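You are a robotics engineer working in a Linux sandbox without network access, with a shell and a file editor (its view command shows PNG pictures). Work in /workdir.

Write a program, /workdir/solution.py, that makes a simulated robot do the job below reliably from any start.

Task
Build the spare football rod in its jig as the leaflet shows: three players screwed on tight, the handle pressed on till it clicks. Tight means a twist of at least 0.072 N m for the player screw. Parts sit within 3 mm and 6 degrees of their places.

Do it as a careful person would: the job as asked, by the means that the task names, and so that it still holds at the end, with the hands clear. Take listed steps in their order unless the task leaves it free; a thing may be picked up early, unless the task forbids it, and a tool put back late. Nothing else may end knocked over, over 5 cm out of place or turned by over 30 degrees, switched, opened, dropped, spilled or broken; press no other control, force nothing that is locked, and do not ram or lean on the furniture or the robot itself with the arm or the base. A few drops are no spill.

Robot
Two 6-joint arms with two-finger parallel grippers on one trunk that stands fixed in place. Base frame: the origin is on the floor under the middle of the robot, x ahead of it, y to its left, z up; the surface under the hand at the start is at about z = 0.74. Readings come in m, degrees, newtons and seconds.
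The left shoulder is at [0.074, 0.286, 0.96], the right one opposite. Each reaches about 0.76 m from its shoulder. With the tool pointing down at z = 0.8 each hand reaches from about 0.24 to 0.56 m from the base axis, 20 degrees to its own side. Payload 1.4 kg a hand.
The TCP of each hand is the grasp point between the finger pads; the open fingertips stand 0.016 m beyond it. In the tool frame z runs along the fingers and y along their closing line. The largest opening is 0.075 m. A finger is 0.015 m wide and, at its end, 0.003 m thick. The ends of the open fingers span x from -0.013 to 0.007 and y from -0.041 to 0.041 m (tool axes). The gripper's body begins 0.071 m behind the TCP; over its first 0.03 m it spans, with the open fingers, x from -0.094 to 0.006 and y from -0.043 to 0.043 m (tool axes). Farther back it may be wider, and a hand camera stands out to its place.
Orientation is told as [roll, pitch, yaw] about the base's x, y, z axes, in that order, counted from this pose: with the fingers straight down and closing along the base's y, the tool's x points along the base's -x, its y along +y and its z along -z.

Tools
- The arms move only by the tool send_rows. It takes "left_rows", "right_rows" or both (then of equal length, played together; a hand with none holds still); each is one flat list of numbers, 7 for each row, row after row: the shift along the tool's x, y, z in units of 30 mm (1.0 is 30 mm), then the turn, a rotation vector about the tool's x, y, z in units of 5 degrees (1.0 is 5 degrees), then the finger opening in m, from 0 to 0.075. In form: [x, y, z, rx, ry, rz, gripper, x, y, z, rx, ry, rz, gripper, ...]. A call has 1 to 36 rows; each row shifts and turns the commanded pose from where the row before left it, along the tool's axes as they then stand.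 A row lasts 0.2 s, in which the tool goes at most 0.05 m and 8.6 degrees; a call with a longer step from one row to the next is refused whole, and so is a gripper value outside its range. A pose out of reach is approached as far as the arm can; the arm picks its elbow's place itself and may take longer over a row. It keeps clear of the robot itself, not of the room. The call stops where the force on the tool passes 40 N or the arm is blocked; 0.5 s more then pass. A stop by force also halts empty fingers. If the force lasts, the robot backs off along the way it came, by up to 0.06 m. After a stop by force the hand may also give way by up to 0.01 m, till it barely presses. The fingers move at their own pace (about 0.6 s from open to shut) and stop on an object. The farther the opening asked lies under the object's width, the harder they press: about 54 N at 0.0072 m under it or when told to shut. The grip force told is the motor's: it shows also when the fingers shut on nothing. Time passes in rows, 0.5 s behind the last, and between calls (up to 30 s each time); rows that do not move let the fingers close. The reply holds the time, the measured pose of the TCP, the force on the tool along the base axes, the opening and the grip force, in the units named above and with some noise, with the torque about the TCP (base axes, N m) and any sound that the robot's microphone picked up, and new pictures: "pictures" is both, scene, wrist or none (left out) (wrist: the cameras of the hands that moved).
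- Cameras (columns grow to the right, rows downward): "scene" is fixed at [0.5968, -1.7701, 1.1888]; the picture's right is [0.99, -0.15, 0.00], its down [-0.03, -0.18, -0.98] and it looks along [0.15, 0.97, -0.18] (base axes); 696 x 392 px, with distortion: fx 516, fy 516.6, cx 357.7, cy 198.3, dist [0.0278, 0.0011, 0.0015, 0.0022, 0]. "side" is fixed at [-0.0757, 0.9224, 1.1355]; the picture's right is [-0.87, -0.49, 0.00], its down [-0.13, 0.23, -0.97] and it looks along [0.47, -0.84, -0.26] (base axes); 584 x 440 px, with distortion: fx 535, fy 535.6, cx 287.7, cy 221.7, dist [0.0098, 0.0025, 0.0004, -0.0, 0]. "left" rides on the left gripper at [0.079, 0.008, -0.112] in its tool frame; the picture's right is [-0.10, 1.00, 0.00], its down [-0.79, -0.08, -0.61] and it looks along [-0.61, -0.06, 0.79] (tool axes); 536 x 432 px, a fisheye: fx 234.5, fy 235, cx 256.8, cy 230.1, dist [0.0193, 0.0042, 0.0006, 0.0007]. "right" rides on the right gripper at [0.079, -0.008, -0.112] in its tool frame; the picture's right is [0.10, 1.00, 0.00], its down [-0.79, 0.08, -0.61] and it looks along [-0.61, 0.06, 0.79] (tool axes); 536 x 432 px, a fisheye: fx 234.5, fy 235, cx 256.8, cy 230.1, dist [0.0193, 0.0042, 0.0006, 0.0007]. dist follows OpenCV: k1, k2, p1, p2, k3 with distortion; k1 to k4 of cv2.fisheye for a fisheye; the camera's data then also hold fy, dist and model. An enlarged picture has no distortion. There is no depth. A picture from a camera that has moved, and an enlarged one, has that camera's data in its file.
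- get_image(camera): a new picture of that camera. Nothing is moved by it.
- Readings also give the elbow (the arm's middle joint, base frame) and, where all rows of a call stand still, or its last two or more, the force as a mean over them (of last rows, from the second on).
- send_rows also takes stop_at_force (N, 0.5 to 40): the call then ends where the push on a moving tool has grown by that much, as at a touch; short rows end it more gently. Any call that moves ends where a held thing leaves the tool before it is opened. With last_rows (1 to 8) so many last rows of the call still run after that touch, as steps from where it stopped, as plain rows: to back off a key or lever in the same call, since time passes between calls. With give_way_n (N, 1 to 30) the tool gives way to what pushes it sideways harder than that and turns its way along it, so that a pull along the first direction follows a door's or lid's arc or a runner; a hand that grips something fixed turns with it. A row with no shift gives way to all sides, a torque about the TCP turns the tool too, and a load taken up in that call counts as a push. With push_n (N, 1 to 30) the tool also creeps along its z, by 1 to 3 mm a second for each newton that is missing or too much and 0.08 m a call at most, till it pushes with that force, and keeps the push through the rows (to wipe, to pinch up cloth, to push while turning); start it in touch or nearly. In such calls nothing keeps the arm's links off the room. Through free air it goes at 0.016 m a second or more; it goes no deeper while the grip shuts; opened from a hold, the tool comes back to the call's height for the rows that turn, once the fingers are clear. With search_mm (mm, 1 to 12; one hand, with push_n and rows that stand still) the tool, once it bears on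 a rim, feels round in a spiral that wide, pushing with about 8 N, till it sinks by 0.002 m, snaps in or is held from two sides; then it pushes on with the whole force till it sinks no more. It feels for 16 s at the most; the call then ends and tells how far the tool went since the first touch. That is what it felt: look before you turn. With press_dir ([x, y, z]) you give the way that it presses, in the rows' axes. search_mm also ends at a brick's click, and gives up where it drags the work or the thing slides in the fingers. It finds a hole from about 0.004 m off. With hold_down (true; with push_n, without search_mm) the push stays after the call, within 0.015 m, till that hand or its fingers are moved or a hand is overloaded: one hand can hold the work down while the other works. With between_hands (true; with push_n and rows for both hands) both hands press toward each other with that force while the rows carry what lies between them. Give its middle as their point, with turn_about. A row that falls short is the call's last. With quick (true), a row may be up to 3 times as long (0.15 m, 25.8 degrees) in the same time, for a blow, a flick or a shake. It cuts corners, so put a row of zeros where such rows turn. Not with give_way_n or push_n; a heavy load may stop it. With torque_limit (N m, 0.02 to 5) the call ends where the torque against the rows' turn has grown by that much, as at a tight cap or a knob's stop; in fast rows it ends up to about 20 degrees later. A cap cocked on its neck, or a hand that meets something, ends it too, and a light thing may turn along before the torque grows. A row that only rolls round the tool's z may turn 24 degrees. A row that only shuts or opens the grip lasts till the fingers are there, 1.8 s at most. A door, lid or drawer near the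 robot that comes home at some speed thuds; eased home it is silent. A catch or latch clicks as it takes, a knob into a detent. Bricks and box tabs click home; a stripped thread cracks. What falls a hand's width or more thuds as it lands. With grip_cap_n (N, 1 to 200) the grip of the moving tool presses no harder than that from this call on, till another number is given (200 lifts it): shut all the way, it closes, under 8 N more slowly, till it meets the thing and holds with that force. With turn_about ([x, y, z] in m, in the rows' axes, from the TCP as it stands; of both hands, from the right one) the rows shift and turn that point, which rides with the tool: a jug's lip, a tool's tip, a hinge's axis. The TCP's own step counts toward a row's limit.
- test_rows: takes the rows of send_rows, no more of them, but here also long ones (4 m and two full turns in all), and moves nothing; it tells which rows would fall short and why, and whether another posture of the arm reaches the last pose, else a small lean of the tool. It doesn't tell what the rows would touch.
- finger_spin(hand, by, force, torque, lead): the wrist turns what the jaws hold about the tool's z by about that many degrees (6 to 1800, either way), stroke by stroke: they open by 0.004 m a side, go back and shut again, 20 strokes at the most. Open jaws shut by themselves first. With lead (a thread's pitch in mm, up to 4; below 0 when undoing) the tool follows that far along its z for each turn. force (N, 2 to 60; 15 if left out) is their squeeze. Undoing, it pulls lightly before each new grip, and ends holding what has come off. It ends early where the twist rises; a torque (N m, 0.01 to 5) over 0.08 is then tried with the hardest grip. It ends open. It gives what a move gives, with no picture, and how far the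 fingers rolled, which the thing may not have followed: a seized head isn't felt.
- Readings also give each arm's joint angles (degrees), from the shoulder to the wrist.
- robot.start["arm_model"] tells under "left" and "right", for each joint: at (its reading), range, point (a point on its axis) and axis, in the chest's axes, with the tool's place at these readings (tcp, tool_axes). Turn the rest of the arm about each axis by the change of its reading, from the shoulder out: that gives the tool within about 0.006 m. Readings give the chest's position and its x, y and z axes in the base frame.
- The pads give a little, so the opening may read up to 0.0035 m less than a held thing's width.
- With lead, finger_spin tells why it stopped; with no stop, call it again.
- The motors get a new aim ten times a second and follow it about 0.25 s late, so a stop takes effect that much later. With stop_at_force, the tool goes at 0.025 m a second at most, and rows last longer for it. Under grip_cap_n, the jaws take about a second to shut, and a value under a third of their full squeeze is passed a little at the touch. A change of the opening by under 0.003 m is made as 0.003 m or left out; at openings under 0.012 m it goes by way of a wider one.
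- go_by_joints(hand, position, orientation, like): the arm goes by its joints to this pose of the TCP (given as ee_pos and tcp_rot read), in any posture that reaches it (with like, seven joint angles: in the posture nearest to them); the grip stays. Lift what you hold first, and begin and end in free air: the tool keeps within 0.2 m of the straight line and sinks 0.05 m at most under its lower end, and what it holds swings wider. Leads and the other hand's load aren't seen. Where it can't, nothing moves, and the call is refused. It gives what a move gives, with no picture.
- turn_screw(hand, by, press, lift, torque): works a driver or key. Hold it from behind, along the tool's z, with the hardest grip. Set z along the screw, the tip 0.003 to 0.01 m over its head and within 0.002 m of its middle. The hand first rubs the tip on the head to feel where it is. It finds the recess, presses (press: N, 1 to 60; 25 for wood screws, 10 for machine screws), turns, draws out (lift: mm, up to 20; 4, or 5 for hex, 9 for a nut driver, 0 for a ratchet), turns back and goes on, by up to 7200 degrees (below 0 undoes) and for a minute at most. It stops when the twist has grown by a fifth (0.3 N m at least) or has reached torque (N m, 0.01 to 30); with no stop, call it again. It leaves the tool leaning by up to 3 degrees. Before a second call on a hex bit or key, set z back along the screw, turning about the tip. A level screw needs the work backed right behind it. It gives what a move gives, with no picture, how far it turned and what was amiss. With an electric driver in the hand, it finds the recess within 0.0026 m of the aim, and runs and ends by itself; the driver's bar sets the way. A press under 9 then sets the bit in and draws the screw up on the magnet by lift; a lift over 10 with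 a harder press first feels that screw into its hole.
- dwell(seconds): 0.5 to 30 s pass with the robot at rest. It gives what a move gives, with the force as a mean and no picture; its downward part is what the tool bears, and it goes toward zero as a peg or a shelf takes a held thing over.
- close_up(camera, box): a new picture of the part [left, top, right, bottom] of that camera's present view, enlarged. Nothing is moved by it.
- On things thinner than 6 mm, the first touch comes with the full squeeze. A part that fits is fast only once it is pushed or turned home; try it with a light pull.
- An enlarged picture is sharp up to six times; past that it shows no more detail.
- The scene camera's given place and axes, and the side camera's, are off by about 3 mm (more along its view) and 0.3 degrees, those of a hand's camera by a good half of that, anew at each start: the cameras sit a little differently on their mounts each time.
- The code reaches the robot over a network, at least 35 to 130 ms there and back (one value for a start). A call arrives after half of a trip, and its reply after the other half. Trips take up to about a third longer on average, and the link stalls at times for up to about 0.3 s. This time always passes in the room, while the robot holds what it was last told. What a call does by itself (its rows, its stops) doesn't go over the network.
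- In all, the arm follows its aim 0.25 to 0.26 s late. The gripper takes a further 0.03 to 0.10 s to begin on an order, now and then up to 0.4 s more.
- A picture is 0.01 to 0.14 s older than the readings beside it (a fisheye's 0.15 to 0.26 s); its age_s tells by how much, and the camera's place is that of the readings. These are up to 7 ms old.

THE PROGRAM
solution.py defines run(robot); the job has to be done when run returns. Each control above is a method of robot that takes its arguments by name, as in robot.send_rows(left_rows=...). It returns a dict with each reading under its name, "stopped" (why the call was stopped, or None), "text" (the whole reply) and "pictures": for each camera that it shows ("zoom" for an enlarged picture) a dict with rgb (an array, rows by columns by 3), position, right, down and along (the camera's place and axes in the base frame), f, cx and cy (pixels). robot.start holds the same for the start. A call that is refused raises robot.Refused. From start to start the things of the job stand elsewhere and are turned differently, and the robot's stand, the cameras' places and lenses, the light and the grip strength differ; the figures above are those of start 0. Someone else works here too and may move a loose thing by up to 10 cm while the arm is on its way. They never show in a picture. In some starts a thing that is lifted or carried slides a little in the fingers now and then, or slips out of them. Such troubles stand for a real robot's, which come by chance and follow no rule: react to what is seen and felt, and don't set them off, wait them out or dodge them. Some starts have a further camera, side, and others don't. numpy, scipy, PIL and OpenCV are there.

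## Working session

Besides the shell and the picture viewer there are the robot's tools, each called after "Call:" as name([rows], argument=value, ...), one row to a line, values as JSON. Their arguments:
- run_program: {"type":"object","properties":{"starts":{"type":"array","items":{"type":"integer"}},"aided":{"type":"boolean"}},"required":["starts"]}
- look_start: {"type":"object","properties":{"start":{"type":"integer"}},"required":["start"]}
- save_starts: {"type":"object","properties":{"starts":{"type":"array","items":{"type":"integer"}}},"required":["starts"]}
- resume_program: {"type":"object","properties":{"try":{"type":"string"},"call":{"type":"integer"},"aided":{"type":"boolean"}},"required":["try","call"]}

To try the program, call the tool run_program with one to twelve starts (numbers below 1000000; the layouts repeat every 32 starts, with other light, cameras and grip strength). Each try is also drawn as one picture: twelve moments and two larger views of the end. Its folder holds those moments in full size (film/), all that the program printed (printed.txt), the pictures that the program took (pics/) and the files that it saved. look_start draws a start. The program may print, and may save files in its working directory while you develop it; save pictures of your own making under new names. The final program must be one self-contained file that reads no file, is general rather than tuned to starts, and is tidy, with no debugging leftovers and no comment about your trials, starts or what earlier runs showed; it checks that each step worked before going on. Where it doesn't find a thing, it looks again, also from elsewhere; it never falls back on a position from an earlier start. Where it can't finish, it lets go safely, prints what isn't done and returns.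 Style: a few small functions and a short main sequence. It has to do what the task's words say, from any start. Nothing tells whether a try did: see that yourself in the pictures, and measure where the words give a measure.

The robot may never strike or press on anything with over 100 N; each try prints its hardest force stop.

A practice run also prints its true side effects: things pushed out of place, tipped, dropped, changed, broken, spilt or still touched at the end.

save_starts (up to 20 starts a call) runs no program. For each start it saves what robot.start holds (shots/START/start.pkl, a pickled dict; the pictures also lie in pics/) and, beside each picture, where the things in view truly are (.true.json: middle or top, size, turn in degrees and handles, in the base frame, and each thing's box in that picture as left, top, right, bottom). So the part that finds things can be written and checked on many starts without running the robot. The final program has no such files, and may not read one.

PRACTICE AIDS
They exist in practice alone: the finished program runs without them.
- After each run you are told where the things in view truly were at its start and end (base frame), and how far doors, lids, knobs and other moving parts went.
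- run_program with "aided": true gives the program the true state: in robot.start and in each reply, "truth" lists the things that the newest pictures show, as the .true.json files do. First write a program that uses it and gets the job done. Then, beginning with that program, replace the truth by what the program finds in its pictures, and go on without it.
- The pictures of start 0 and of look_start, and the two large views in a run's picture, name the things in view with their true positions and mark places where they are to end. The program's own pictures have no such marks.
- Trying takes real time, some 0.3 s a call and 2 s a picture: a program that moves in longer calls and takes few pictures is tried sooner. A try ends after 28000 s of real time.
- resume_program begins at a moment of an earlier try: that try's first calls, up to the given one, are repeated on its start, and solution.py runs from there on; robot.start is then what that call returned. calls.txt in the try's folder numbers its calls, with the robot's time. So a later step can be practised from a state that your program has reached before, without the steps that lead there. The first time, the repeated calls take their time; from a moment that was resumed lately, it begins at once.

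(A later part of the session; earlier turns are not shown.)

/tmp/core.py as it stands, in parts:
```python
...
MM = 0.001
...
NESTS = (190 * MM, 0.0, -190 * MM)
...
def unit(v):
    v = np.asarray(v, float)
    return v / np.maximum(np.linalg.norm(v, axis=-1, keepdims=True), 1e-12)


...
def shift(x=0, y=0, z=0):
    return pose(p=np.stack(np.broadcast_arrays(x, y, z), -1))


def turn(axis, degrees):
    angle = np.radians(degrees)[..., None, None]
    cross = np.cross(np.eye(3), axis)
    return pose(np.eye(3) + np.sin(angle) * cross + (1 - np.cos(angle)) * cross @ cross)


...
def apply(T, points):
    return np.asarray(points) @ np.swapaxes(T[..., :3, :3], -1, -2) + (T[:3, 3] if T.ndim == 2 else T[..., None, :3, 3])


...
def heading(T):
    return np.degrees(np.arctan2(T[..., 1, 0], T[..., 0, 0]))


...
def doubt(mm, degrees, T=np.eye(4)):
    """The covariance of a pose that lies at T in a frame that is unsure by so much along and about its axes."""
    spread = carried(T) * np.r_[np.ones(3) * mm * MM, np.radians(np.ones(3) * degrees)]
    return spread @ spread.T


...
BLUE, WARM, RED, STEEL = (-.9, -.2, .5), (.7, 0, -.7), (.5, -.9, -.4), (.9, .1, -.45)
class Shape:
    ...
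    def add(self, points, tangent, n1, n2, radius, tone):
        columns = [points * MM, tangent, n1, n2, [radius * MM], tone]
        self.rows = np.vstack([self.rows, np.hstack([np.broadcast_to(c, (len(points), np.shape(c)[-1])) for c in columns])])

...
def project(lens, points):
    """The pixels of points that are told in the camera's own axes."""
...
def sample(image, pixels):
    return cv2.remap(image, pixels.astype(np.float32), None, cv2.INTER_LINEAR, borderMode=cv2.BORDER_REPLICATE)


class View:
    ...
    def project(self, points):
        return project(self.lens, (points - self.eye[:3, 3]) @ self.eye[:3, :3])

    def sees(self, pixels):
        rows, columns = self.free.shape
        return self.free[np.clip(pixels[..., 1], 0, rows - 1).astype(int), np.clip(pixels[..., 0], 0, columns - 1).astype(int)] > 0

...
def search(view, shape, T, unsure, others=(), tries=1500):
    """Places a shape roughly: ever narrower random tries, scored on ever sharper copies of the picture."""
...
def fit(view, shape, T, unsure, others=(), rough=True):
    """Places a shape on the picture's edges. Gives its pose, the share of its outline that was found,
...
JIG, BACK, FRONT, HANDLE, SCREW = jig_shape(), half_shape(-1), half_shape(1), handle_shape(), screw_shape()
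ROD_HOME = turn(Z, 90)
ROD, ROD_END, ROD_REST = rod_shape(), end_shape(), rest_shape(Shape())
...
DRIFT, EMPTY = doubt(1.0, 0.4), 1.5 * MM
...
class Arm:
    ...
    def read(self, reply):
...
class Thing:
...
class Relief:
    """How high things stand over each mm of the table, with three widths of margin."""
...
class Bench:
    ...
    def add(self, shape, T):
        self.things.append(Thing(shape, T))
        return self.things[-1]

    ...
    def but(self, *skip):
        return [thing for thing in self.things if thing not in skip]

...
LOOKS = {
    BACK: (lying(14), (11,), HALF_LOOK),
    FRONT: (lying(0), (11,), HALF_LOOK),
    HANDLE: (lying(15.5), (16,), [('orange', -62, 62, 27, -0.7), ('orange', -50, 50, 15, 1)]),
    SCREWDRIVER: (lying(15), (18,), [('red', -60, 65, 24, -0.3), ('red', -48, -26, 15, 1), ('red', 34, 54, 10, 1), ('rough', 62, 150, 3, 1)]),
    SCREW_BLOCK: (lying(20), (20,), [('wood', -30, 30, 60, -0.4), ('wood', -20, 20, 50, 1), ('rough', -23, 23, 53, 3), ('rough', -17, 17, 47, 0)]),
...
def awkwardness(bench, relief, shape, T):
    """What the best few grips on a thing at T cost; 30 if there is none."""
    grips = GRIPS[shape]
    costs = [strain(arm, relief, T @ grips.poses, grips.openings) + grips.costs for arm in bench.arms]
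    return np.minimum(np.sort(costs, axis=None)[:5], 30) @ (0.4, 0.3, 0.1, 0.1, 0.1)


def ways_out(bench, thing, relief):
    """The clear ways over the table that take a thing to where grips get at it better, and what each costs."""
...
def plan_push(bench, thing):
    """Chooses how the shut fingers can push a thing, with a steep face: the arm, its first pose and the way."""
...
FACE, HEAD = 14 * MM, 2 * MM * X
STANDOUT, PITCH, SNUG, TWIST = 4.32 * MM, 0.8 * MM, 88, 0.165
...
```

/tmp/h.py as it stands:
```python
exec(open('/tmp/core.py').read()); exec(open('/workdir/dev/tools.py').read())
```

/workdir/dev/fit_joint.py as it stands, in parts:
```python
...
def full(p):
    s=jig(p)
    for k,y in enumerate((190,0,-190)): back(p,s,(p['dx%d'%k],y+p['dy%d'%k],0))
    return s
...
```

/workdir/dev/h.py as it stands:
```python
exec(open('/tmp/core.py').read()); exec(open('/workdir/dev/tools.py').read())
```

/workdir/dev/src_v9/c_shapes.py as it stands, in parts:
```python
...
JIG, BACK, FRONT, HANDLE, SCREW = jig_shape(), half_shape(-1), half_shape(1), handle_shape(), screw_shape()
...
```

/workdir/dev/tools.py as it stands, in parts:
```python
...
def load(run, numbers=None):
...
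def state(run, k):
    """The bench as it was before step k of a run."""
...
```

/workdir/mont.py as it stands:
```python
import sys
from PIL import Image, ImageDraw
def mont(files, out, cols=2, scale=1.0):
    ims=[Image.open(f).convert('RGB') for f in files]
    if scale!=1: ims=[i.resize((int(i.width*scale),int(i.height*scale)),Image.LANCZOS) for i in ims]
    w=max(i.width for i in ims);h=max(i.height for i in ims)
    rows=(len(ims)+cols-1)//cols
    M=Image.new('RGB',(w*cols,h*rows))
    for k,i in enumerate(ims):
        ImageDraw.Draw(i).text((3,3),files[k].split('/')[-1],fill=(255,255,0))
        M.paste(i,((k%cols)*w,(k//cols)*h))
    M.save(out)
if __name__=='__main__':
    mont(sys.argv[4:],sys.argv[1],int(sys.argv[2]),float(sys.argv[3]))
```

View /tmp/a.png

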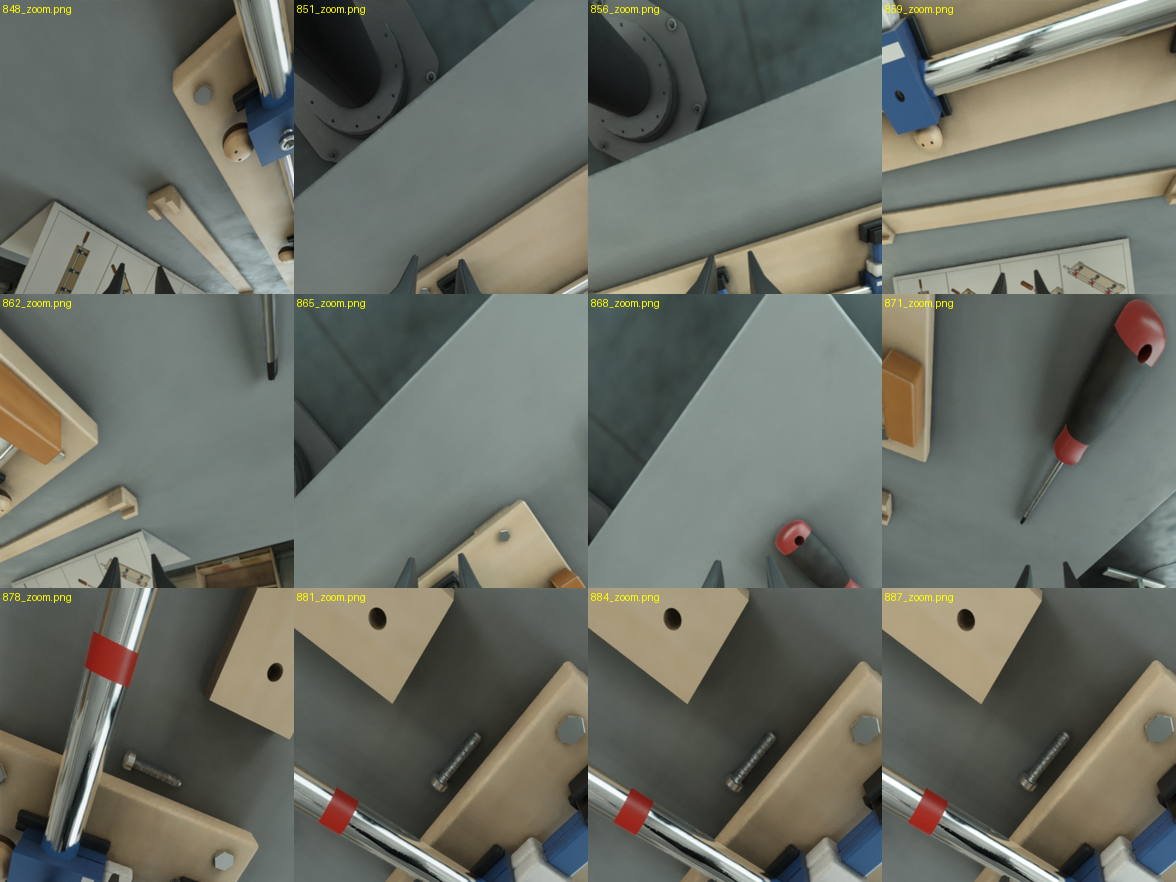

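```bash
cd /workdir; grep -n "BOARD_NEAR" src/[ac]*.py; sed -n '/^def jig_shape/,/^def half/p' src/c_shapes.py; sed -n '/^def rod_shape/,/^def end/p' src/c_shapes.py; grep -n "def state" -A14 dev/tools.py; cat > dev/t_147.py <<'E'
exec(open('/workdir/dev/h.py').read())
import time as _t
b = state('039_start19', 12)
for t in b.things: print(t.shape is SCREW, t.placed, (t.T[:3,3]*1000).round(), round(heading(t.T)))
b.things = [t for t in b.things if t.shape is not SCREW or t.placed]
for x,y,h in ((-17,-242,180),(-17,-244,175),(-17,-246,185)):
    s = b.add(SCREW, shift(x*MM, y*MM) @ turn(Z, h) @ shift(x=15*MM) @ LOOKS[SCREW][0])
    rl = Relief(b.but(s))
    print(x,y,h,'awk', awkwardness(b, rl, SCREW, s.T), [(w.round(2), round(p,1)) for w,p in ways_out(b, s, rl)], plan_push(b, s))
    b.things.remove(s)
E
python3 dev/t_147.py
```

```text
src/a_geometry.py:23:BOARD_NEAR, BOARD_FAR = np.array([-0.092, -0.235]), np.array([0.05, 0.29])
def jig_shape():
    shape = Shape(3)
    for y in np.array(NESTS) / MM:
        for side in (1, -1):
            shape.box((-21.9, y + side * 15.5, -14), (22.45, y + side * 20.4, -8.75), 0.9, DARK)
            shape.box((17.55, y + side * 11.4, -14), (22.45, y + side * 15.5, -8.75), 0.9, DARK)
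            shape.box((-76.55, y + side * 11.5, -14), (-62.15, y + side * 15.95, -2.75), 0.9, DARK)
        shape.box((-81.45, y - 15.95, -14), (-76.55, y + 15.95, -2.75), 0.9, DARK)
        shape.box((-76.55, y - 11, -14), (-58, y + 11, -8), 0.7, DARK)
    for y in (-222, 246):
        shape.solid((-93, y, -44), (50, y + 32, -32))
    for x, y in itertools.product((-78, 36), (-221, 264)):
        shape.solid((x - 6, y - 6, -14), (x + 6, y + 6, -10.5))
    shape.box((-92, -234.9, -32), (50, 289.9, -14), 1.6, ANY, 6)
    shape.box((-19.8, 270.8, -14), (20, 287.9, 13.8), 1.5, WARM)
    return shape


def half_shape(up):
def rod_shape():
    """The rod, from its middle hole, with the plain end to x. It mirrors the room: only holes and ring show well."""
    shape = Shape(1.5)
    shape.solid((-330, -7.4, -3), (270, 7.4, 3))
    shape.solid((-330, -5.6, -5.6), (270, 5.6, 5.6))
    shape.solid((-330, -3, -7.4), (270, 3, 7.4))
    shape.tube((-284.6, 0, 0), (-274.7, 0, 0), 8, RED)
    out = turn(X, np.arange(0, 360, 12.0))[:, :3, 1]
    for x, away in ((-284.6, -X), (-274.7, X)):
        shape.add(x * X + 8 * out, np.cross(X, out), out, unit(out + 0.01 * away), 0, RED)
    away = turn(Z, np.arange(0, 360, 15.0))[:, :3, 0]
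    out = away * Y * 3 / 8 + np.sqrt(1 - (away[:, 1:2] * 3 / 8) ** 2) * Z
    for x in np.array(NESTS) / MM:
        shape.add(8 * out + (x + 3 * away) * X, unit(np.cross(out, away)), out, unit(out + 0.01 * away), 0, ANY)
    return shape


def tube_shape(shape):
    """Adds the whole length of the rod's outline to a shape."""
    shape.tube((-328, 0, 0), (268, 0, 0), 8, ANY, 4)
    for x, away in ((-330, -X), (270, X)):
        shape.ring((x, 0, 0), 6.8, away)
    return shape


def end_shape():
95:def state(run, k):
96-    """The bench as it was before step k of a run."""
97-    s = pickle.loads(pickle.load(open(f'/workdir/runs/{run}/states.pkl', 'rb'))[k])
98-    bench = Bench.__new__(Bench); bench.unseen = bench.busy = None; bench.arms = []; bench.things = []; bench.sides = s['sides']; bench.rng = np.random.default_rng(0); bench.surveys = 1; bench.doubtful = []
99-    shapes = dict(SHAPES, unseen=UNSEEN)
100-    for n, T, placed in s['things']:
101-        bench.add(shapes[n], T).placed = placed
102-        if n == 'unseen': bench.unseen = bench.things[-1]
103-    bench.jig = bench.things[0]
104-    for d in s['arms']:
105-        a = Arm.__new__(Arm); a.__dict__.update(d); a.held = None; bench.arms.append(a)
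106-    return bench
107-def fake(bench):
108-    def follow(self, way, *a, **k): self.q = self.aim = np.atleast_2d(way)[-1]; print('  move', self.hand, len(way), self.q.round())
109-    Arm.follow = follow; Arm.look = lambda self, *a: None; Bench.fix = lambda *a: None
False False [0. 0. 0.] 0
False True [  0. 190.   0.] 0
False True [   0. -190.    0.] 0
False True [0. 0. 0.] 0
False True [  0. 190.   0.] 0
False True [   0. -190.    0.] 0
False True [0. 0. 0.] 0
False False [  59. -358.  -28.] 90
False False [-52. 404. -29.] -3
False True [0. 0. 0.] 90
False False [227.  -4. -44.] 1
False False [  51. -481.   25.] 0
False False [ -62. -330.  -24.] 0
True True [  -0. -190.   22.] 0
True True [ -0. 190.  22.] 0
True False [ 234. -300.  -39.] 87
False False [133.  80. -20.] 87
-17 -242 180 awk 30.0 [(array([-1.,  0.,  0.]), np.float64(18.8)), (array([-0.92, -0.38,  0.  ]), np.float64(13.3)), (array([-0.71, -0.71,  0.  ]), np.float64(13.6)), (array([-0.38, -0.92,  0.  ]), np.float64(15.0)), (array([-0., -1.,  0.]), np.float64(11.3))] None
-17 -244 175 awk 30.0 [(array([-1.  ,  0.09,  0.  ]), np.float64(18.3)), (array([-0.95, -0.3 ,  0.  ]), np.float64(13.6)), (array([-0.77, -0.64,  0.  ]), np.float64(13.6)), (array([-0.46, -0.89,  0.  ]), np.float64(11.6)), (array([-0.09, -1.  ,  0.  ]), np.float64(10.5)), (array([ 0.3 , -0.95,  0.  ]), np.float64(15.5))] None
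-17 -246 185 awk 13.600000000000001 [(array([-1.  , -0.09,  0.  ]), np.float64(16.7)), (array([-0.89, -0.46,  0.  ]), np.float64(14.9))] None
```

```bash
cd /workdir; sed -n '1,212p;233,260p' src/d_arm.py; tail -5 runs/056_start147/calls.txt
```

```text
# ---------------------------------------------------------------- an arm

STICTION = np.array([0.28, 0.85, 0.5, 0.35, 0.45, 0.45])
PLAY = np.array([0.18, 0, 0, 0, 0, 0.2])
STIFFNESS = np.array([80, 80, 70, 20, 10, 10])
FLAT = np.array([1, 1, 0, 0, 0, 1])
SHAKE = np.array([0, 0, 0, 0, 1.5, 1.5])
DRIFT, EMPTY = doubt(1.0, 0.4), 1.5 * MM
STRIDE = np.array([1.5, 1.5, 1.5, 2.5, 2.5, 3.5])
BASE, OFFSET, SAG, MOUNT, REST = (slice(a, b) for a, b in ((0, 3), (3, 9), (9, 12), (12, 18), (18, 24)))


def camera_axes(picture):
    return Rotation.from_matrix(np.array([picture['right'], picture['down'], picture['along']]).T).as_matrix()


def yielding(q, load):
    """How far the joints yield when the tool exerts a load: a force, and the point on the tool where it acts."""
    force = load[0] @ forward(q)[:3, :3]
    return np.degrees(np.degrees(np.r_[force, np.cross(load[1], force)] @ jacobian(q)) / STIFFNESS)


class Arm:
    """An arm with its camera. Its readings are off, so a Kalman filter, fed with views of the jig and the fingers,
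    keeps an `error`: the shoulder's place, the joints' offsets and sag, the camera's seat, and a rest that drifts."""

    def __init__(self, robot, hand):
        self.robot, self.hand, self.opening, self.parked = robot, hand, 0.075, False
        self.side, self.heard = 1 if hand == 'left' else -1, ''
        self.held, self.hold, self.source, self.wide = None, np.eye(4), np.eye(4), 0.075
        self.error = np.r_[np.subtract(SHOULDERS[hand], (0.5, 0.15, 0.74 - TABLE)), np.zeros(6), 0.15, 0.5, 0.8, np.zeros(12)]
        self.unsure = np.diag(np.r_[0.1, 0.1, 0.005, 1, 1, 1, 3, 3, 3, 0.3, 0.4, 0.4,
                                    np.diag(doubt((2, 2, 3), 0.35)) ** 0.5, np.diag(DRIFT) ** 0.5] ** 2)
        self.q, self.slack = None, np.zeros(6)
        self.read(robot.start)
        self.command, self.aim, self.load = forward(self.q), self.q, np.zeros((2, 3))
        self.lens = robot.start['pictures'][hand]
        self.seat = pose(self.told[:3, :3].T @ camera_axes(self.lens), CAMERA + self.side * 7.7 * MM * Y)

    def call(self, control, **arguments):
        try:
            reply = getattr(self.robot, control)(**arguments)
        except self.robot.Refused as refusal:
            raise Trouble('the robot refused: %s' % refusal)
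        self.heard += str(reply.get('heard') or '')
        return reply

    def read(self, reply):
        self.reply, self.width = reply, reply[self.hand + '_grip_width']
        R = Rotation.from_euler('xyz', reply[self.hand + '_tcp_rot'], degrees=True).as_matrix()
        self.told = pose(R @ DOWN, reply[self.hand + '_ee_pos'])
        q = inverse(pose(p=-np.array(SHOULDERS[self.hand])) @ self.told)
        if self.q is not None:
            self.slack = np.clip(self.slack - (q - self.q), -PLAY, PLAY)
            distance, angle = apart(forward(self.q), forward(q))
            keep = np.r_[np.ones(18), np.full(6, np.exp(-(distance + angle * 0.003) / 0.2))]
            self.error *= keep
            self.unsure *= np.outer(keep, keep)
            self.unsure[REST, REST] += DRIFT * (1 - keep[-1] ** 2) + doubt(0.2, 0.05)
        self.q = q
        self.carry()

    def carry(self):
        if self.held:
            self.held.T = self.tool @ self.hold

    def bend(self, q, error):
        """What the joints' true angles have beyond their readings."""
        return error[..., OFFSET] + error[..., SAG] * np.sin(np.radians(q[..., 1:4].cumsum(-1))) @ np.eye(6)[1:4]

    def at(self, q, error=None):
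        """Where the tool truly is at these readings."""
        error = self.error if error is None else error
        return pose(p=error[..., BASE]) @ forward(q + self.bend(q, error)) @ twist(error[..., REST])

    def joints(self, T):
        """The readings at which the tool truly is at T."""
        q = inverse(pose(p=-self.error[BASE]) @ T @ inv(twist(self.error[REST])))
        return q - self.bend(q - self.bend(q, self.error), self.error)

    @property
    def tool(self):
        return self.at(self.q + self.slack)

    def mount(self, error):
        return self.seat @ twist(error[..., MOUNT])

    def camera(self, error):
        return self.at(self.q + self.slack, error) @ self.mount(error)

    def effect(self, shown):
        """How a pose that depends on `error` follows each part of it."""
        return untwist(inv(shown(self.error)) @ shown(self.error + 1e-6 * np.eye(24))).T / 1e-6

    def doubt_of(self, T):
        """How unsure the arm is of where a thing that lies at T shows in its pictures."""
        effect = self.effect(lambda error: inv(self.camera(error)) @ T)
        return effect @ self.unsure @ effect.T

    def learn(self, shown, seen, information):
        """Takes in the pose `seen` that a picture gives for what `shown` works out from the error."""
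        noise = np.linalg.inv(information + np.linalg.inv(doubt(1000, 300))) + doubt(0.1, 0.05)
        before = self.error.copy()
        for _ in range(3):
            effect = self.effect(shown)
            gain = self.unsure @ effect.T @ np.linalg.inv(effect @ self.unsure @ effect.T + noise)
            self.error = before + gain @ (untwist(inv(shown(self.error)) @ seen) + effect @ (self.error - before))
        self.unsure -= gain @ effect @ self.unsure
        self.carry()

    def reaches(self, q):
        """Whether these readings keep within the joints' ranges and off the beam under the shoulders."""
        x, _, z = np.moveaxis(apply(forward(q), [(-0.044, 0, -0.06), CAMERA]), -1, 0)
        return (spare(q) > 0) & (np.hypot(x + 0.01, np.maximum(z + 0.182, 0)) > (0.205, 0.15)).all(-1)

    def rows(self, way):
        """The rows that lead the commanded pose through these poses. Each makes up for the last one's rounding."""
        rows, command = [], self.command
        for goal in way:
            distance, angle = apart(command, goal)
            for T in between(command, goal, int(max(distance / 0.048, angle / 8.4)) + 1):
                move = untwist(inv(command) @ T)
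                move = np.r_[move[:3].round(4), np.radians(np.degrees(move[3:]).round(2))]
                command = command @ twist(move)
                rows.append((np.r_[move[:3] / 0.03, np.degrees(move[3:]) / 5, self.opening], command))
        return rows

    def send(self, aims, opening=None, load=None, **options):
        """Commands joint angles in turn, ahead by as much as the joints yield to the load, which changes evenly."""
        self.opening = self.opening if opening is None else opening
        aims = np.atleast_2d(aims)
        loads = np.linspace(self.load, self.load if load is None else load, len(aims) + 1)[1:]
        rows = self.rows(forward(aims + [yielding(*both) for both in zip(aims, loads)]))
        if spare(aims).min() < min(-2.5, spare(self.aim) - 1):
            raise OutOfReach('a pose is out of reach')
        for first in range(0, len(rows), 36):
            numbers, commands = map(np.array, zip(*rows[first:first + 36]))
            order = {self.hand + '_rows': numbers.ravel().tolist()}
            if apart(self.command, commands)[0].max() > 0.03 and 'fall short' in self.call('test_rows', **order)['text']:
                raise OutOfReach('the arm cannot go that way')
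            self.read(self.call('send_rows', **order, **options))
            self.command, self.load = commands[-1], loads[-1]
            self.aim = aims[-1] if first + 36 >= len(rows) else self.q
            if self.reply['stopped']:
                reason = self.reply['stopped']
                self.relax()
                raise Trouble('the arm was stopped: %s' % reason)
            if self.held and self.width < EMPTY:
                raise Trouble('it slipped out of the hand')

    def relax(self):
        """Commands the very pose that is read."""
        self.command, self.aim, self.load = forward(self.q), self.q, np.zeros((2, 3))
        self.read(self.call('go_by_joints', hand=self.hand, position=self.reply[self.hand + '_ee_pos'],
                            orientation=self.reply[self.hand + '_tcp_rot']))

    def follow(self, way, **options):
        """Goes through these readings, each joint commanded ahead by as much as it sticks."""
        aims, lead, rest = [], np.clip(self.aim - self.q, -STICTION, STICTION), self.q + self.slack
        for q in way:
            moving = np.abs(q - rest) > 0.1
            lead = np.where(moving, np.sign(q - rest) * (0.9 * STICTION + PLAY), lead)
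            rest = np.where(moving, q, rest)
            aims.append(q + lead)
        self.send(aims, **options)

    def sweep(self, way, **options):
        """Goes on from the first of these readings without a jerk: a joint's lead fades as it slows down."""
        self.send(way[1:] + STICTION * np.clip(2 * np.diff(way, axis=0), -0.9, 0.9), **options)

    def glide(self, T, step=0.012):
        """Goes straight to T."""
        distance, angle = apart(self.tool, T)
        self.follow(self.joints(between(self.tool, T, int(max(distance / step, angle / 5)) + 1)))

    def rise(self, way, step=0.012):
        """Takes the tool up; where it cannot go straight, the shoulder lifts it."""
        try:
            self.glide(pose(p=way) @ self.tool, step)
        except OutOfReach:
            self.follow(self.q - np.outer(np.arange(1, 6), np.eye(6)[1]))

    def peck(self, goal, hold, back):
        """Backs off and comes afresh, always in the same manner, so that the frame at `hold` on the tool misses the goal
        by much the same each time; gives that miss. The first joint is too coarse for small steps: the wrist stands in."""
        q, top = (self.joints(pose(p=step) @ goal @ inv(hold)) for step in (0 * back, back))
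        lead = np.where(np.abs(q - top) > 0.3, 0.8 * np.sign(q - top) * STICTION, -0.17 * SHAKE)
        gap = self.q[0] + self.slack[0] - q[0]
        if abs(gap) < 0.35 and lead[0] == 0:
            follow = carried(hold) @ jacobian(q) * np.array([[1], [1], [1], [0.02], [0.02], [0.05]])
            step = np.r_[self.aim[0] - q[0], -gap * np.linalg.lstsq(follow[:, 1:], follow[:, 0], rcond=None)[0]]
        else:
            step = np.eye(6)[0] * -np.sign(gap) * (lead[0] == 0) * (0.8 * STICTION + PLAY)
        way = [top - lead + SHAKE] * 2 + [top - lead] * 2 + list(np.linspace(top, q, 5)[1:] + lead)
        self.send(way + step)
        return untwist(inv(goal) @ self.tool @ hold)

    def land(self, T, tolerance, touch=False):
        """Brings the tool to T, within the tolerance if a few tries do it; with `touch`, it feels for the table."""
        tip, miss = pose(T[:3, :3].T, TIP * Z), np.zeros(6)
        learnt = FLAT if touch else np.ones(6)
        for gain in (0.7, 0.5, 0.4, 0.3, 0.3, 0.3):
            aim = T @ tip @ twist(-miss) @ shift(z=-5 * MM * touch)
            miss += gain * learnt * (self.peck(aim, tip, 20 * MM * upward(T)) - miss)
            if np.linalg.norm((untwist(inv(T @ tip) @ self.tool @ tip) * learnt)[:3]) < tolerance:
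                break

    def grip(self, opening, force=200):
        self.send([self.aim] * 3, opening, grip_cap_n=force)

    def fix(self, view, others=(), shape=JIG, guess=np.eye(4), unsure=None):
        """Finds the jig in the view and learns from it where the tool is; says whether that worked."""
        unsure = 2 * self.doubt_of(np.eye(4)) if unsure is None else unsure
        if len(outline(view, shape, guess, others)[0]) < 35:
            return False
        seen, share, information = fit(view, shape, guess, unsure, others)
        note('fix', view, Thing(shape, guess), seen, share)
        if share < 0.55:
            return False
        self.learn(lambda error: inv(self.camera(error)), inv(self.camera(self.error)) @ seen, information / 4)
        view.eye = self.camera(self.error) @ view.aside
        return True

    def find_fingers(self):
        """Learns from the open fingertips how the camera truly sits on the hand."""
        view = self.look(apply(self.tool, [(0, side * 0.045, z) for side in (1, -1) for z in (TIP, -0.02)]))
        view.free[3:-3, 3:-3] = 1
        seen, share, information = fit(view, tips_shape(self.width), self.tool, doubt(2, 0.3))
        if share > 0.6:
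            self.learn(lambda error: inv(self.mount(error)), inv(self.camera(self.error)) @ seen, information / 16)
        return share > 0.6
833 1280.2 s send_rows
834 1281.3 s send_rows
835 1282.3 s send_rows
836 1282.6 s test_rows
837 1290.0 s send_rows
```

Call:
save_starts(starts=[147,146])

```text
shots/147: start.pkl, pics/000_scene.true.json, pics/000_right.true.json, pics/000_left.true.json, pics/000_side.true.json
shots/146: start.pkl, pics/000_scene.true.json, pics/000_right.true.json, pics/000_left.true.json, pics/000_side.true.json
```

```bash
cd /workdir; ls -d runs/*/log.pkl | wc -l; ls runs/*/log.pkl | cut -d/ -f2 | tr '\n' ' ' | tail -c 1500; echo; grep -n -B6 "END gap" runs/052_start96/notes.txt | head -24 | cut -c1-170;  grep -n -A3 "STEP 8 " runs/052_start96/notes.txt | head; grep -B4 "STEP 8 " runs/052_start96/notes.txt | cut -c1-170; cat runs/04[7-9]*/notes.txt runs/05*/notes.txt | grep -c "END gap None"; cat runs/04[7-9]*/notes.txt runs/05*/notes.txt | grep -c "END gap"; cat runs/04[7-9]*/notes.txt runs/05*/notes.txt | grep STROKE | awk '{print ($9=="None")}' | sort | uniq -c
```

```text
125
003_start0 004_start1 005_start1 005_start2 006_start0 007_start0 011_start1 012_start1 013_start1 013_start10 014_start10 014_start11 014_start3 014_start5 014_start7 014_start9 015_start10 016_start10 017_start10 018_start10 019_start10 020_start10 021_start10 022_start10 023_start10 024_start10 025_start10 026_start10 027_start10 028_start10 029_start10 030_start10 031_start0 031_start10 032_start0 032_start1 032_start10 032_start2 032_start3 032_start4 033_start0 033_start1 033_start10 033_start3 033_start4 033_start5 035_start10 036_start0 036_start1 036_start3 036_start4 037_start4 038_start10 038_start11 038_start2 038_start32 038_start33 038_start35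 038_start36 038_start5 038_start6 038_start7 038_start8 038_start9 039_start10 039_start12 039_start13 039_start14 039_start15 039_start16 039_start17 039_start18 039_start19 039_start20 039_start21 039_start6 040_start21 041_start19 042_start14 042_start15 042_start16 042_start17 042_start19 042_start21 042_start39 042_start46 042_start47 042_start48 042_start51 042_start52 043_start39 044_start39 045_start39 046_start51 047_start22 047_start23 047_start24 047_start25 047_start26 047_start27 047_start28 047_start29 047_start30 047_start31 047_start78 047_start80 048_start26 049_start26 050_start26 051_start26 052_start100 052_start101 052_start102 052_start103 052_start104 052_start105 052_start106 052_start107 052_start96 052_start97 052_start98 052_start99 053_start102 054_start103 055_start100 
287-[503] deep [ -1.2   0.9 -22.3  -0.1   0.4  -0. ]
288-[504] v109 refine screw 0.59 (-1.7 191.3 23.0 | 172.4 87.5 -7.6) moved [ 0.6 -0.2 -0.1  0.   2.8  0.2]
289-[504] hold 10.2 (-2.9 0.3 10.9 | -175.7 -79.8 -4.4)
290-[508] v110 fix jig 1.00 (1.1 0.6 0.3 | 0.1 -0.0 0.2) moved [ 1.1  0.6  0.3  0.1 -0.   0.2]
291-[508] v110 refine front 0.79 (-0.4 190.6 0.6 | 0.2 0.7 0.1) moved [-0.4  0.6  0.6  0.2  0.7  0.1]
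292-[508] v110 refine screw 0.91 (-0.2 190.3 22.0 | 171.8 89.3 171.9) moved [ 0.3  0.3 -0.2 -0.1  0.7  0.1]
293:[508] END gap 0.003360892251780401
--
326-[544] deep [ -0.8  -0.7 -18.   -0.1   0.3  -0.2]
327-[545] v117 refine screw 0.88 (-0.8 -190.9 26.7 | -14.0 86.3 165.8) moved [-0.   0.2 -0.2  0.  -3.3 -1. ]
328-[545] hold 28.2 (-5.5 -0.4 11.3 | 176.1 -61.7 4.3)
329-[549] v118 fix jig 0.88 (0.3 -0.8 0.4 | -0.1 0.1 0.1) moved [ 0.3 -0.8  0.4 -0.1  0.1  0.1]
330-[549] v118 refine front 0.84 (-0.2 -189.5 -0.0 | 0.1 0.0 -0.1) moved [-0.2  0.5 -0.   0.1  0.  -0.1]
331-[549] v118 refine screw 0.86 (-0.2 -189.5 22.4 | 108.9 89.9 108.8) moved [-0.   0.5 -0.2  0.1  0.   0.1]
332:[549] END gap 0.004384553539357983
--
361-[583] deep [ -0.9  -0.5 -16.7   0.2   0.7  -0. ]
362-[584] v125 refine screw 0.92 (-1.0 -0.9 28.5 | 0.9 87.3 -164.1) moved [ 0.1  0.3  0.2 -0.  -2.1  0.4]
363-[584] hold 25.9 (-5.6 -0.2 9.8 | -175.7 -64.0 -4.8)
364-[588] v126 fix jig 0.92 (0.4 0.5 1.0 | 0.2 -0.2 0.1) moved [ 0.4  0.5  1.   0.2 -0.2  0.1]
365-[588] v126 refine front 0.82 (-0.5 0.2 0.7 | -0.2 0.6 0.4) moved [-0.5  0.2  0.7 -0.2  0.6  0.4]
366-[588] v126 refine screw 0.92 (-0.2 0.2 22.7 | -157.4 89.4 -157.0) moved [-0.3  0.2 -0.2 -0.4  0.5 -0.2]
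367:[588] END gap 0.003990919462150478
183:[325] STEP 8 the right front half clock 519.8 488.4
184-[330] v77 refine front 0.96 (-143.6 -481.0 -43.6 | -0.3 -1.1 172.9) moved [-0.2  1.   0.4 -0.3 -1.2  4.9]
185-[330] PLAN 7.3 right front (-143.6 -481.0 -43.6 | -0.3 -1.1 172.9) grip (-15.6 -0.0 21.5 | 0.0 -5.0 180.0) 0.046 to (-140.0 -470.0 -44.0 | 0.0 0.0 -120.0) False
186-[334] v78 refine front 0.96 (-142.1 -481.0 -44.4 | 0.1 -0.4 172.6) moved [-1.5 -0.2 -0.8  0.4  0.8 -0.3]
[321] seen 2 [ 0.1  0.3  0.5 -0.1  0.2  0.1] astray 0.5
[325] v76 fix jig 0.97 (0.3 -0.0 0.5 | 0.0 -0.0 -0.0) moved [ 0.3 -0.   0.5  0.  -0.  -0. ]
[325] v76 refine front 0.81 (-0.8 190.5 0.4 | 0.3 0.5 -0.2) moved [-0.8  0.5  0.4  0.3  0.5 -0.2]
[325] END [-0.8  0.5  0.4  0.3  0.5 -0.2] astray 1.0
[325] STEP 8 the right front half clock 519.8 488.4
0
66
   1285 0
     20 1
```

```bash
cd /workdir; cat > dev/t_head.py <<'E'
exec(open('/workdir/dev/h.py').read())
import re, json
def measures(view, y, T):
    off = T @ shift(y=-y)
    others = [Thing(shape, off @ P) for shape, P in ((FRONT, shift(y=y)), (BACK, shift(y=y)), (ROD, ROD_HOME))]
    S = shift(y=y, z=FACE + STANDOUT + 4 * MM) @ turn(Y, 90); out = []
    for aside in (0.15, 0.6):
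        out.append([fit(view, SCREW, off @ shift(z=h * MM) @ S, doubt((2, aside, aside), (0.1, 0.5, 0.5)), others)[1] for h in (0, 6, 12, -5)])
    x, yy = np.meshgrid(np.arange(-10, 15, 0.5), np.arange(-11, 11, 0.5))
    px = view.project(apply(T, np.stack([x * MM, yy * MM, np.full(x.shape, FACE)], -1)))
    steel = sample(view.rgb, px) @ STEEL
    return np.max(out, 1), ((steel - np.median(steel) > 45) & view.sees(px)).sum() / 4, view.sees(px).mean()
runs = sorted(glob.glob('runs/047*') + glob.glob('runs/052*'))[int(sys.argv[1])::2]
for run in runs:
    lines = open(run + '/notes.txt').read().split('\n'); cases = []
    for k, l in enumerate(lines):
        if 'END gap' in l: cases.append((int(re.search(r' v(\d+) ', lines[k - 1])[1]), 1))
        elif ' END [' in l and 'refine front' in lines[k - 1]: cases.append((int(re.search(r' v(\d+) ', lines[k - 1])[1]), 0))
    log = load(run[5:], [c[0] for c in cases]); text = {0: '', 1: ''}
    for n, there in cases:
        r = log[n]; item = [i for i in r['items'] if i[1] == 'front'][-1]; view = r['view']; view.eye = item[2]
        y = min(NESTS, key=lambda y: abs(y - item[4][1, 3]))
        shares, area, seen = measures(view, y, item[4]); text[there] += ' %.2f/%.2f/%2.0f' % (*shares, area)
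    print(run[14:], 'THERE', text[1], ' EMPTY', text[0], flush=True)
E
(python3 dev/t_head.py 0 & python3 dev/t_head.py 1; wait) 2>&1
```

```text
22 THERE  0.89/0.90/69 0.82/0.80/73 0.85/0.83/72  EMPTY  0.24/0.23/ 0 0.22/0.32/ 0 0.20/0.26/ 0
23 THERE  0.88/0.83/79 0.86/0.90/69 0.81/0.85/76  EMPTY  0.17/0.20/ 2 0.23/0.19/ 0 0.34/0.34/ 0
24 THERE  0.80/0.87/58 0.78/0.90/63 0.69/0.89/57  EMPTY  0.28/0.28/ 0 0.15/0.17/ 0 0.34/0.35/ 0
25 THERE  0.86/0.84/88 0.85/0.84/60 0.86/0.83/85  EMPTY  0.36/0.32/ 0 0.17/0.19/ 0 0.21/0.21/ 0
27 THERE  0.76/0.81/76 0.79/0.92/63 0.82/0.82/62  EMPTY  0.17/0.20/ 0 0.17/0.17/ 1 0.25/0.26/ 0
26 THERE  0.81/0.80/85 0.79/0.86/69 0.84/0.84/85  EMPTY  0.20/0.25/ 0 0.30/0.29/ 0 0.35/0.37/ 0
28 THERE  0.89/0.89/49 0.82/0.81/54 0.79/0.85/52  EMPTY  0.25/0.25/ 0 0.23/0.30/ 0 0.26/0.25/ 0
29 THERE  0.83/0.96/79 0.61/0.90/75 0.89/0.92/85  EMPTY  0.26/0.28/ 0 0.15/0.17/ 0 0.24/0.30/ 0
30 THERE  0.79/0.81/67 0.93/0.96/83 0.82/0.82/72  EMPTY  0.18/0.22/ 2 0.21/0.24/ 0 0.47/0.39/ 0
31 THERE  0.76/0.78/52 0.75/0.78/54 0.78/0.85/55  EMPTY  0.17/0.19/ 0 0.26/0.35/ 0 0.19/0.17/ 0 0.20/0.29/ 0
78 THERE  0.93/0.89/64 0.86/0.86/67 0.83/0.83/78  EMPTY  0.17/0.21/ 0 0.15/0.19/ 1 0.35/0.33/ 0
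80 THERE  0.79/0.85/74 0.89/0.98/93 0.85/0.93/68  EMPTY  0.20/0.26/ 4 0.26/0.30/ 0 0.22/0.30/ 0
100 THERE  0.82/0.83/63 0.82/0.76/78  EMPTY  0.22/0.18/ 0 0.39/0.41/ 0 0.20/0.30/ 0
102 THERE   EMPTY 
101 THERE  0.83/0.83/66 0.78/0.83/67 0.76/0.83/66  EMPTY  0.17/0.15/ 0 0.37/0.41/ 0 0.15/0.17/ 0
103 THERE   EMPTY 
104 THERE  0.80/0.73/88 0.86/0.86/85 0.90/0.86/92  EMPTY  0.17/0.21/ 1 0.15/0.19/ 0 0.33/0.32/ 0
105 THERE  0.77/0.79/78 0.88/0.92/72 0.91/0.93/114  EMPTY  0.20/0.19/ 0 0.16/0.17/ 0 0.27/0.26/ 0
106 THERE  0.93/0.89/64 0.81/0.85/62 0.96/0.98/82  EMPTY  0.20/0.22/ 0 0.25/0.27/ 0 0.25/0.30/ 0
107 THERE  0.88/0.86/88 0.92/0.91/74 0.94/0.94/94  EMPTY  0.41/0.45/ 0 0.30/0.32/ 0 0.17/0.22/ 0
96 THERE  0.91/0.78/54 0.88/0.88/74 0.92/0.92/70  EMPTY  0.17/0.16/ 0 0.17/0.32/ 0 0.28/0.25/ 0
97 THERE  0.84/0.86/64 0.84/0.83/49 0.82/0.88/56  EMPTY  0.20/0.16/ 0 0.24/0.34/ 0 0.18/0.20/ 0
98 THERE  0.81/0.85/82 0.90/0.87/74 0.80/0.82/77  EMPTY  0.15/0.20/ 0 0.22/0.28/ 0 0.17/0.17/ 0
99 THERE  0.80/0.80/58 0.90/0.92/54 0.66/0.95/61  EMPTY  0.15/0.17/ 0 0.23/0.25/ 0 0.17/0.20/ 0
```

```bash
cd /workdir/runs/056_start148/pics; python3 - <<'E'
import glob, json, numpy as np
fs=sorted(glob.glob('*_zoom.json'), key=lambda f:int(f.split('_')[0]))
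for f in fs:
    n=int(f.split('_')[0])
    if 640<n<900:
        d=json.load(open(f)); print(n, np.round(d['position'],2), int(d['f']), end=' | ')
E
```

```text
644 [ 0.41 -0.2   0.95] 448 | 647 [ 0.33 -0.43  0.98] 372 | 650 [ 0.47 -0.41  0.98] 376 | 653 [ 0.49 -0.05  0.89] 418 | 656 [ 0.53 -0.24  0.95] 449 | 659 [ 0.42 -0.21  0.98] 453 | 662 [ 0.43 -0.    0.98] 462 | 668 [0.44 0.09 0.95] 374 | 672 [0.4  0.26 0.89] 376 | 675 [0.31 0.17 0.99] 375 | 678 [0.4  0.36 0.99] 378 | 681 [0.38 0.54 0.98] 373 | 688 [ 0.53 -0.18  0.86] 687 | 691 [ 0.37 -0.01  0.95] 717 | 696 [0.53 0.51 0.88] 974 | 702 [ 0.45 -0.2   0.95] 812 | 705 [ 0.48 -0.22  0.95] 662 | 708 [ 0.47 -0.27  0.94] 685 | 711 [ 0.37 -0.01  0.97] 708 | 715 [ 0.44 -0.05  0.9 ] 1496 | 718 [ 0.44 -0.05  0.88] 1514 | 733 [ 0.35 -0.03  0.97] 715 | 738 [ 0.37 -0.03  0.93] 1498 | 741 [ 0.37 -0.02  0.9 ] 1406 | 751 [ 0.42 -0.09  0.85] 166 | 762 [ 0.35 -0.12  0.91] 643 | 765 [ 0.38 -0.12  0.92] 561 | 769 [ 0.38 -0.12  0.9 ] 628 | 773 [ 0.38 -0.12  0.93] 620 | 776 [ 0.53 -0.19  0.89] 660 | 780 [ 0.57 -0.21  0.8 ] 1246 | 782 [ 0.56 -0.2   0.78] 1291 | 789 [ 0.52 -0.19  0.88] 693 | 793 [ 0.56 -0.2   0.82] 1251 | 795 [ 0.56 -0.2   0.79] 1325 | 801 [ 0.52 -0.19  0.88] 686 | 805 [ 0.56 -0.2   0.81] 1169 | 808 [ 0.56 -0.2   0.78] 1315 | 814 [ 0.36 -0.29  0.98] 383 | 817 [ 0.37 -0.4   0.99] 455 | 820 [ 0.46 -0.17  0.96] 421 | 823 [ 0.25 -0.11  0.99] 436 | 826 [ 0.39 -0.09  0.98] 444 | 829 [ 0.48 -0.05  0.89] 428 | 832 [ 0.43 -0.05  0.95] 376 | 836 [0.19 0.02 0.99] 434 | 839 [0.16 0.13 0.99] 382 | 842 [ 0.46 -0.02  0.91] 430 | 847 [0.39 0.4  0.89] 382 | 850 [0.26 0.51 0.99] 396 | 853 [0.2  0.62 0.98] 452 | 856 [0.4  0.58 0.98] 420 | 861 [ 0.53 -0.18  0.86] 674 | 864 [ 0.55 -0.49  0.85] 636 | 867 [ 0.52 -0.47  0.9 ] 984 | 870 [ 0.52 -0.19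  0.89] 689 | 875 [ 0.57 -0.21  0.82] 1262 | 877 [ 0.56 -0.2   0.79] 1352 | 883 [ 0.52 -0.19  0.88] 690 | 887 [ 0.57 -0.21  0.82] 1260 | 889 [ 0.56 -0.2   0.79] 1324 | 895 [ 0.52 -0.19  0.88] 682 | 899 [ 0.56 -0.2   0.81] 1232 | 
```

```bash
cd /workdir/runs/056_start148/pics; python3 /workdir/mont.py /tmp/a.png 6 0.38 $(for n in 776 780 782 789 793 795 801 805 808 870 875 877 883 887 889 895 899 901; do [ -f ${n}_zoom.png ] && echo ${n}_zoom.png; done)
```

```text
(no output)
```

View /tmp/a.png

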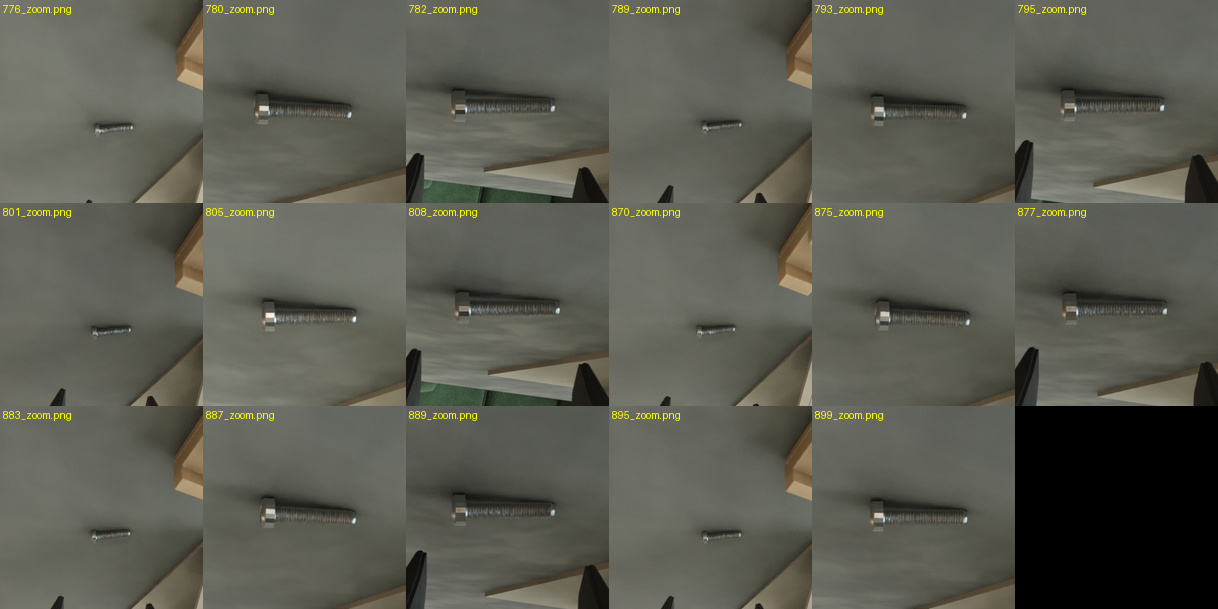

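```bash
cd /workdir; cat > dev/t_depth.py <<'E'
exec(open('/workdir/dev/h.py').read())
import re
runs = sorted(glob.glob('runs/047*') + glob.glob('runs/052*') + glob.glob('runs/042*'))[int(sys.argv[1])::2]
rows = []
for run in runs:
    lines = open(run + '/notes.txt').read().split('\n'); cases = []
    for k, l in enumerate(lines):
        if 'grip off' in l and 'refine screw' in lines[k - 1] and 'refine screw' in lines[k - 2]:
            vs = [int(re.search(r' v(\d+) ', lines[k - j])[1]) for j in (2, 1)]
            if vs[0] != vs[1]: cases.append(vs)
    log = load(run[5:], sum(cases, []))
    for vs in cases:
        out = []
        for n in vs:
            r = log[n]; item = r['items'][-1]; view = r['view']; view.eye = item[2]
            T, share, _ = fit(view, SCREW, item[3], doubt((5, 5, 3), (0.1, 0.1, 4), shift(x=-15 * MM)))
            ray = unit(apply(T, 15 * MM * X) - view.eye[:3, 3])
            out += [(T[2, 3] - item[4][2, 3]) * 1000, share - item[5], np.degrees(np.arcsin(-ray[2])), abs(ray @ T[:3, 0])]
        rows.append(out)
np.save('/tmp/depth%s.npy' % sys.argv[1], rows)
E
(python3 dev/t_depth.py 0 & python3 dev/t_depth.py 1; wait) 2>&1; python3 - <<'E'
import numpy as np
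np.set_printoptions(precision=2,suppress=True,linewidth=160)
r=np.vstack([np.load('/tmp/depth%d.npy'%k) for k in (0,1)])
print(len(r))
for lo,hi in ((0,35),(35,50),(50,65),(65,91)):
    s=r[(r[:,6]>=lo)&(r[:,6]<hi)]
    if len(s): print(lo,hi,len(s),'dz1',s[:,0].mean().round(1),s[:,0].std().round(1),'dz2',s[:,4].mean().round(1),s[:,4].std().round(1),'diff',(s[:,0]-s[:,4]).std().round(1),'dshare',s[:,5].mean().round(2))
print(r[r[:,6]<40])
E
```

```text
58
0 35 9 dz1 -0.3 1.5 dz2 -0.5 1.1 diff 1.2 dshare 0.02
35 50 3 dz1 -4.0 3.8 dz2 -3.6 1.9 diff 2.3 dshare -0.0
50 65 12 dz1 -1.2 2.7 dz2 -0.4 2.4 diff 2.0 dshare -0.0
65 91 34 dz1 -0.9 2.9 dz2 -0.4 2.6 diff 2.5 dshare 0.03
[[-1.65  0.02 29.87  0.9  -3.26 -0.01 23.81  0.94]
 [ 1.22  0.05 29.03  0.72  0.07  0.   26.03  0.74]
 [ 1.69  0.1  34.38  0.78  1.26  0.01 28.    0.84]
 [-2.98  0.11 31.16  0.81 -0.73  0.02 25.12  0.87]
 [ 1.4   0.06 41.94  0.69 -1.22 -0.07 35.54  0.77]
 [-0.27 -0.05 35.8   0.76 -0.36 -0.01 27.68  0.85]
 [-1.95  0.07 33.8   0.87 -0.81  0.06 26.99  0.92]
 [-0.02 -0.01 22.68  0.88 -0.17  0.04 14.31  0.93]
 [ 1.08  0.06 38.92  0.73 -0.38  0.05 32.35  0.8 ]
 [-0.18  0.   22.22  0.09  0.12 -0.02 15.44  0.05]]
```

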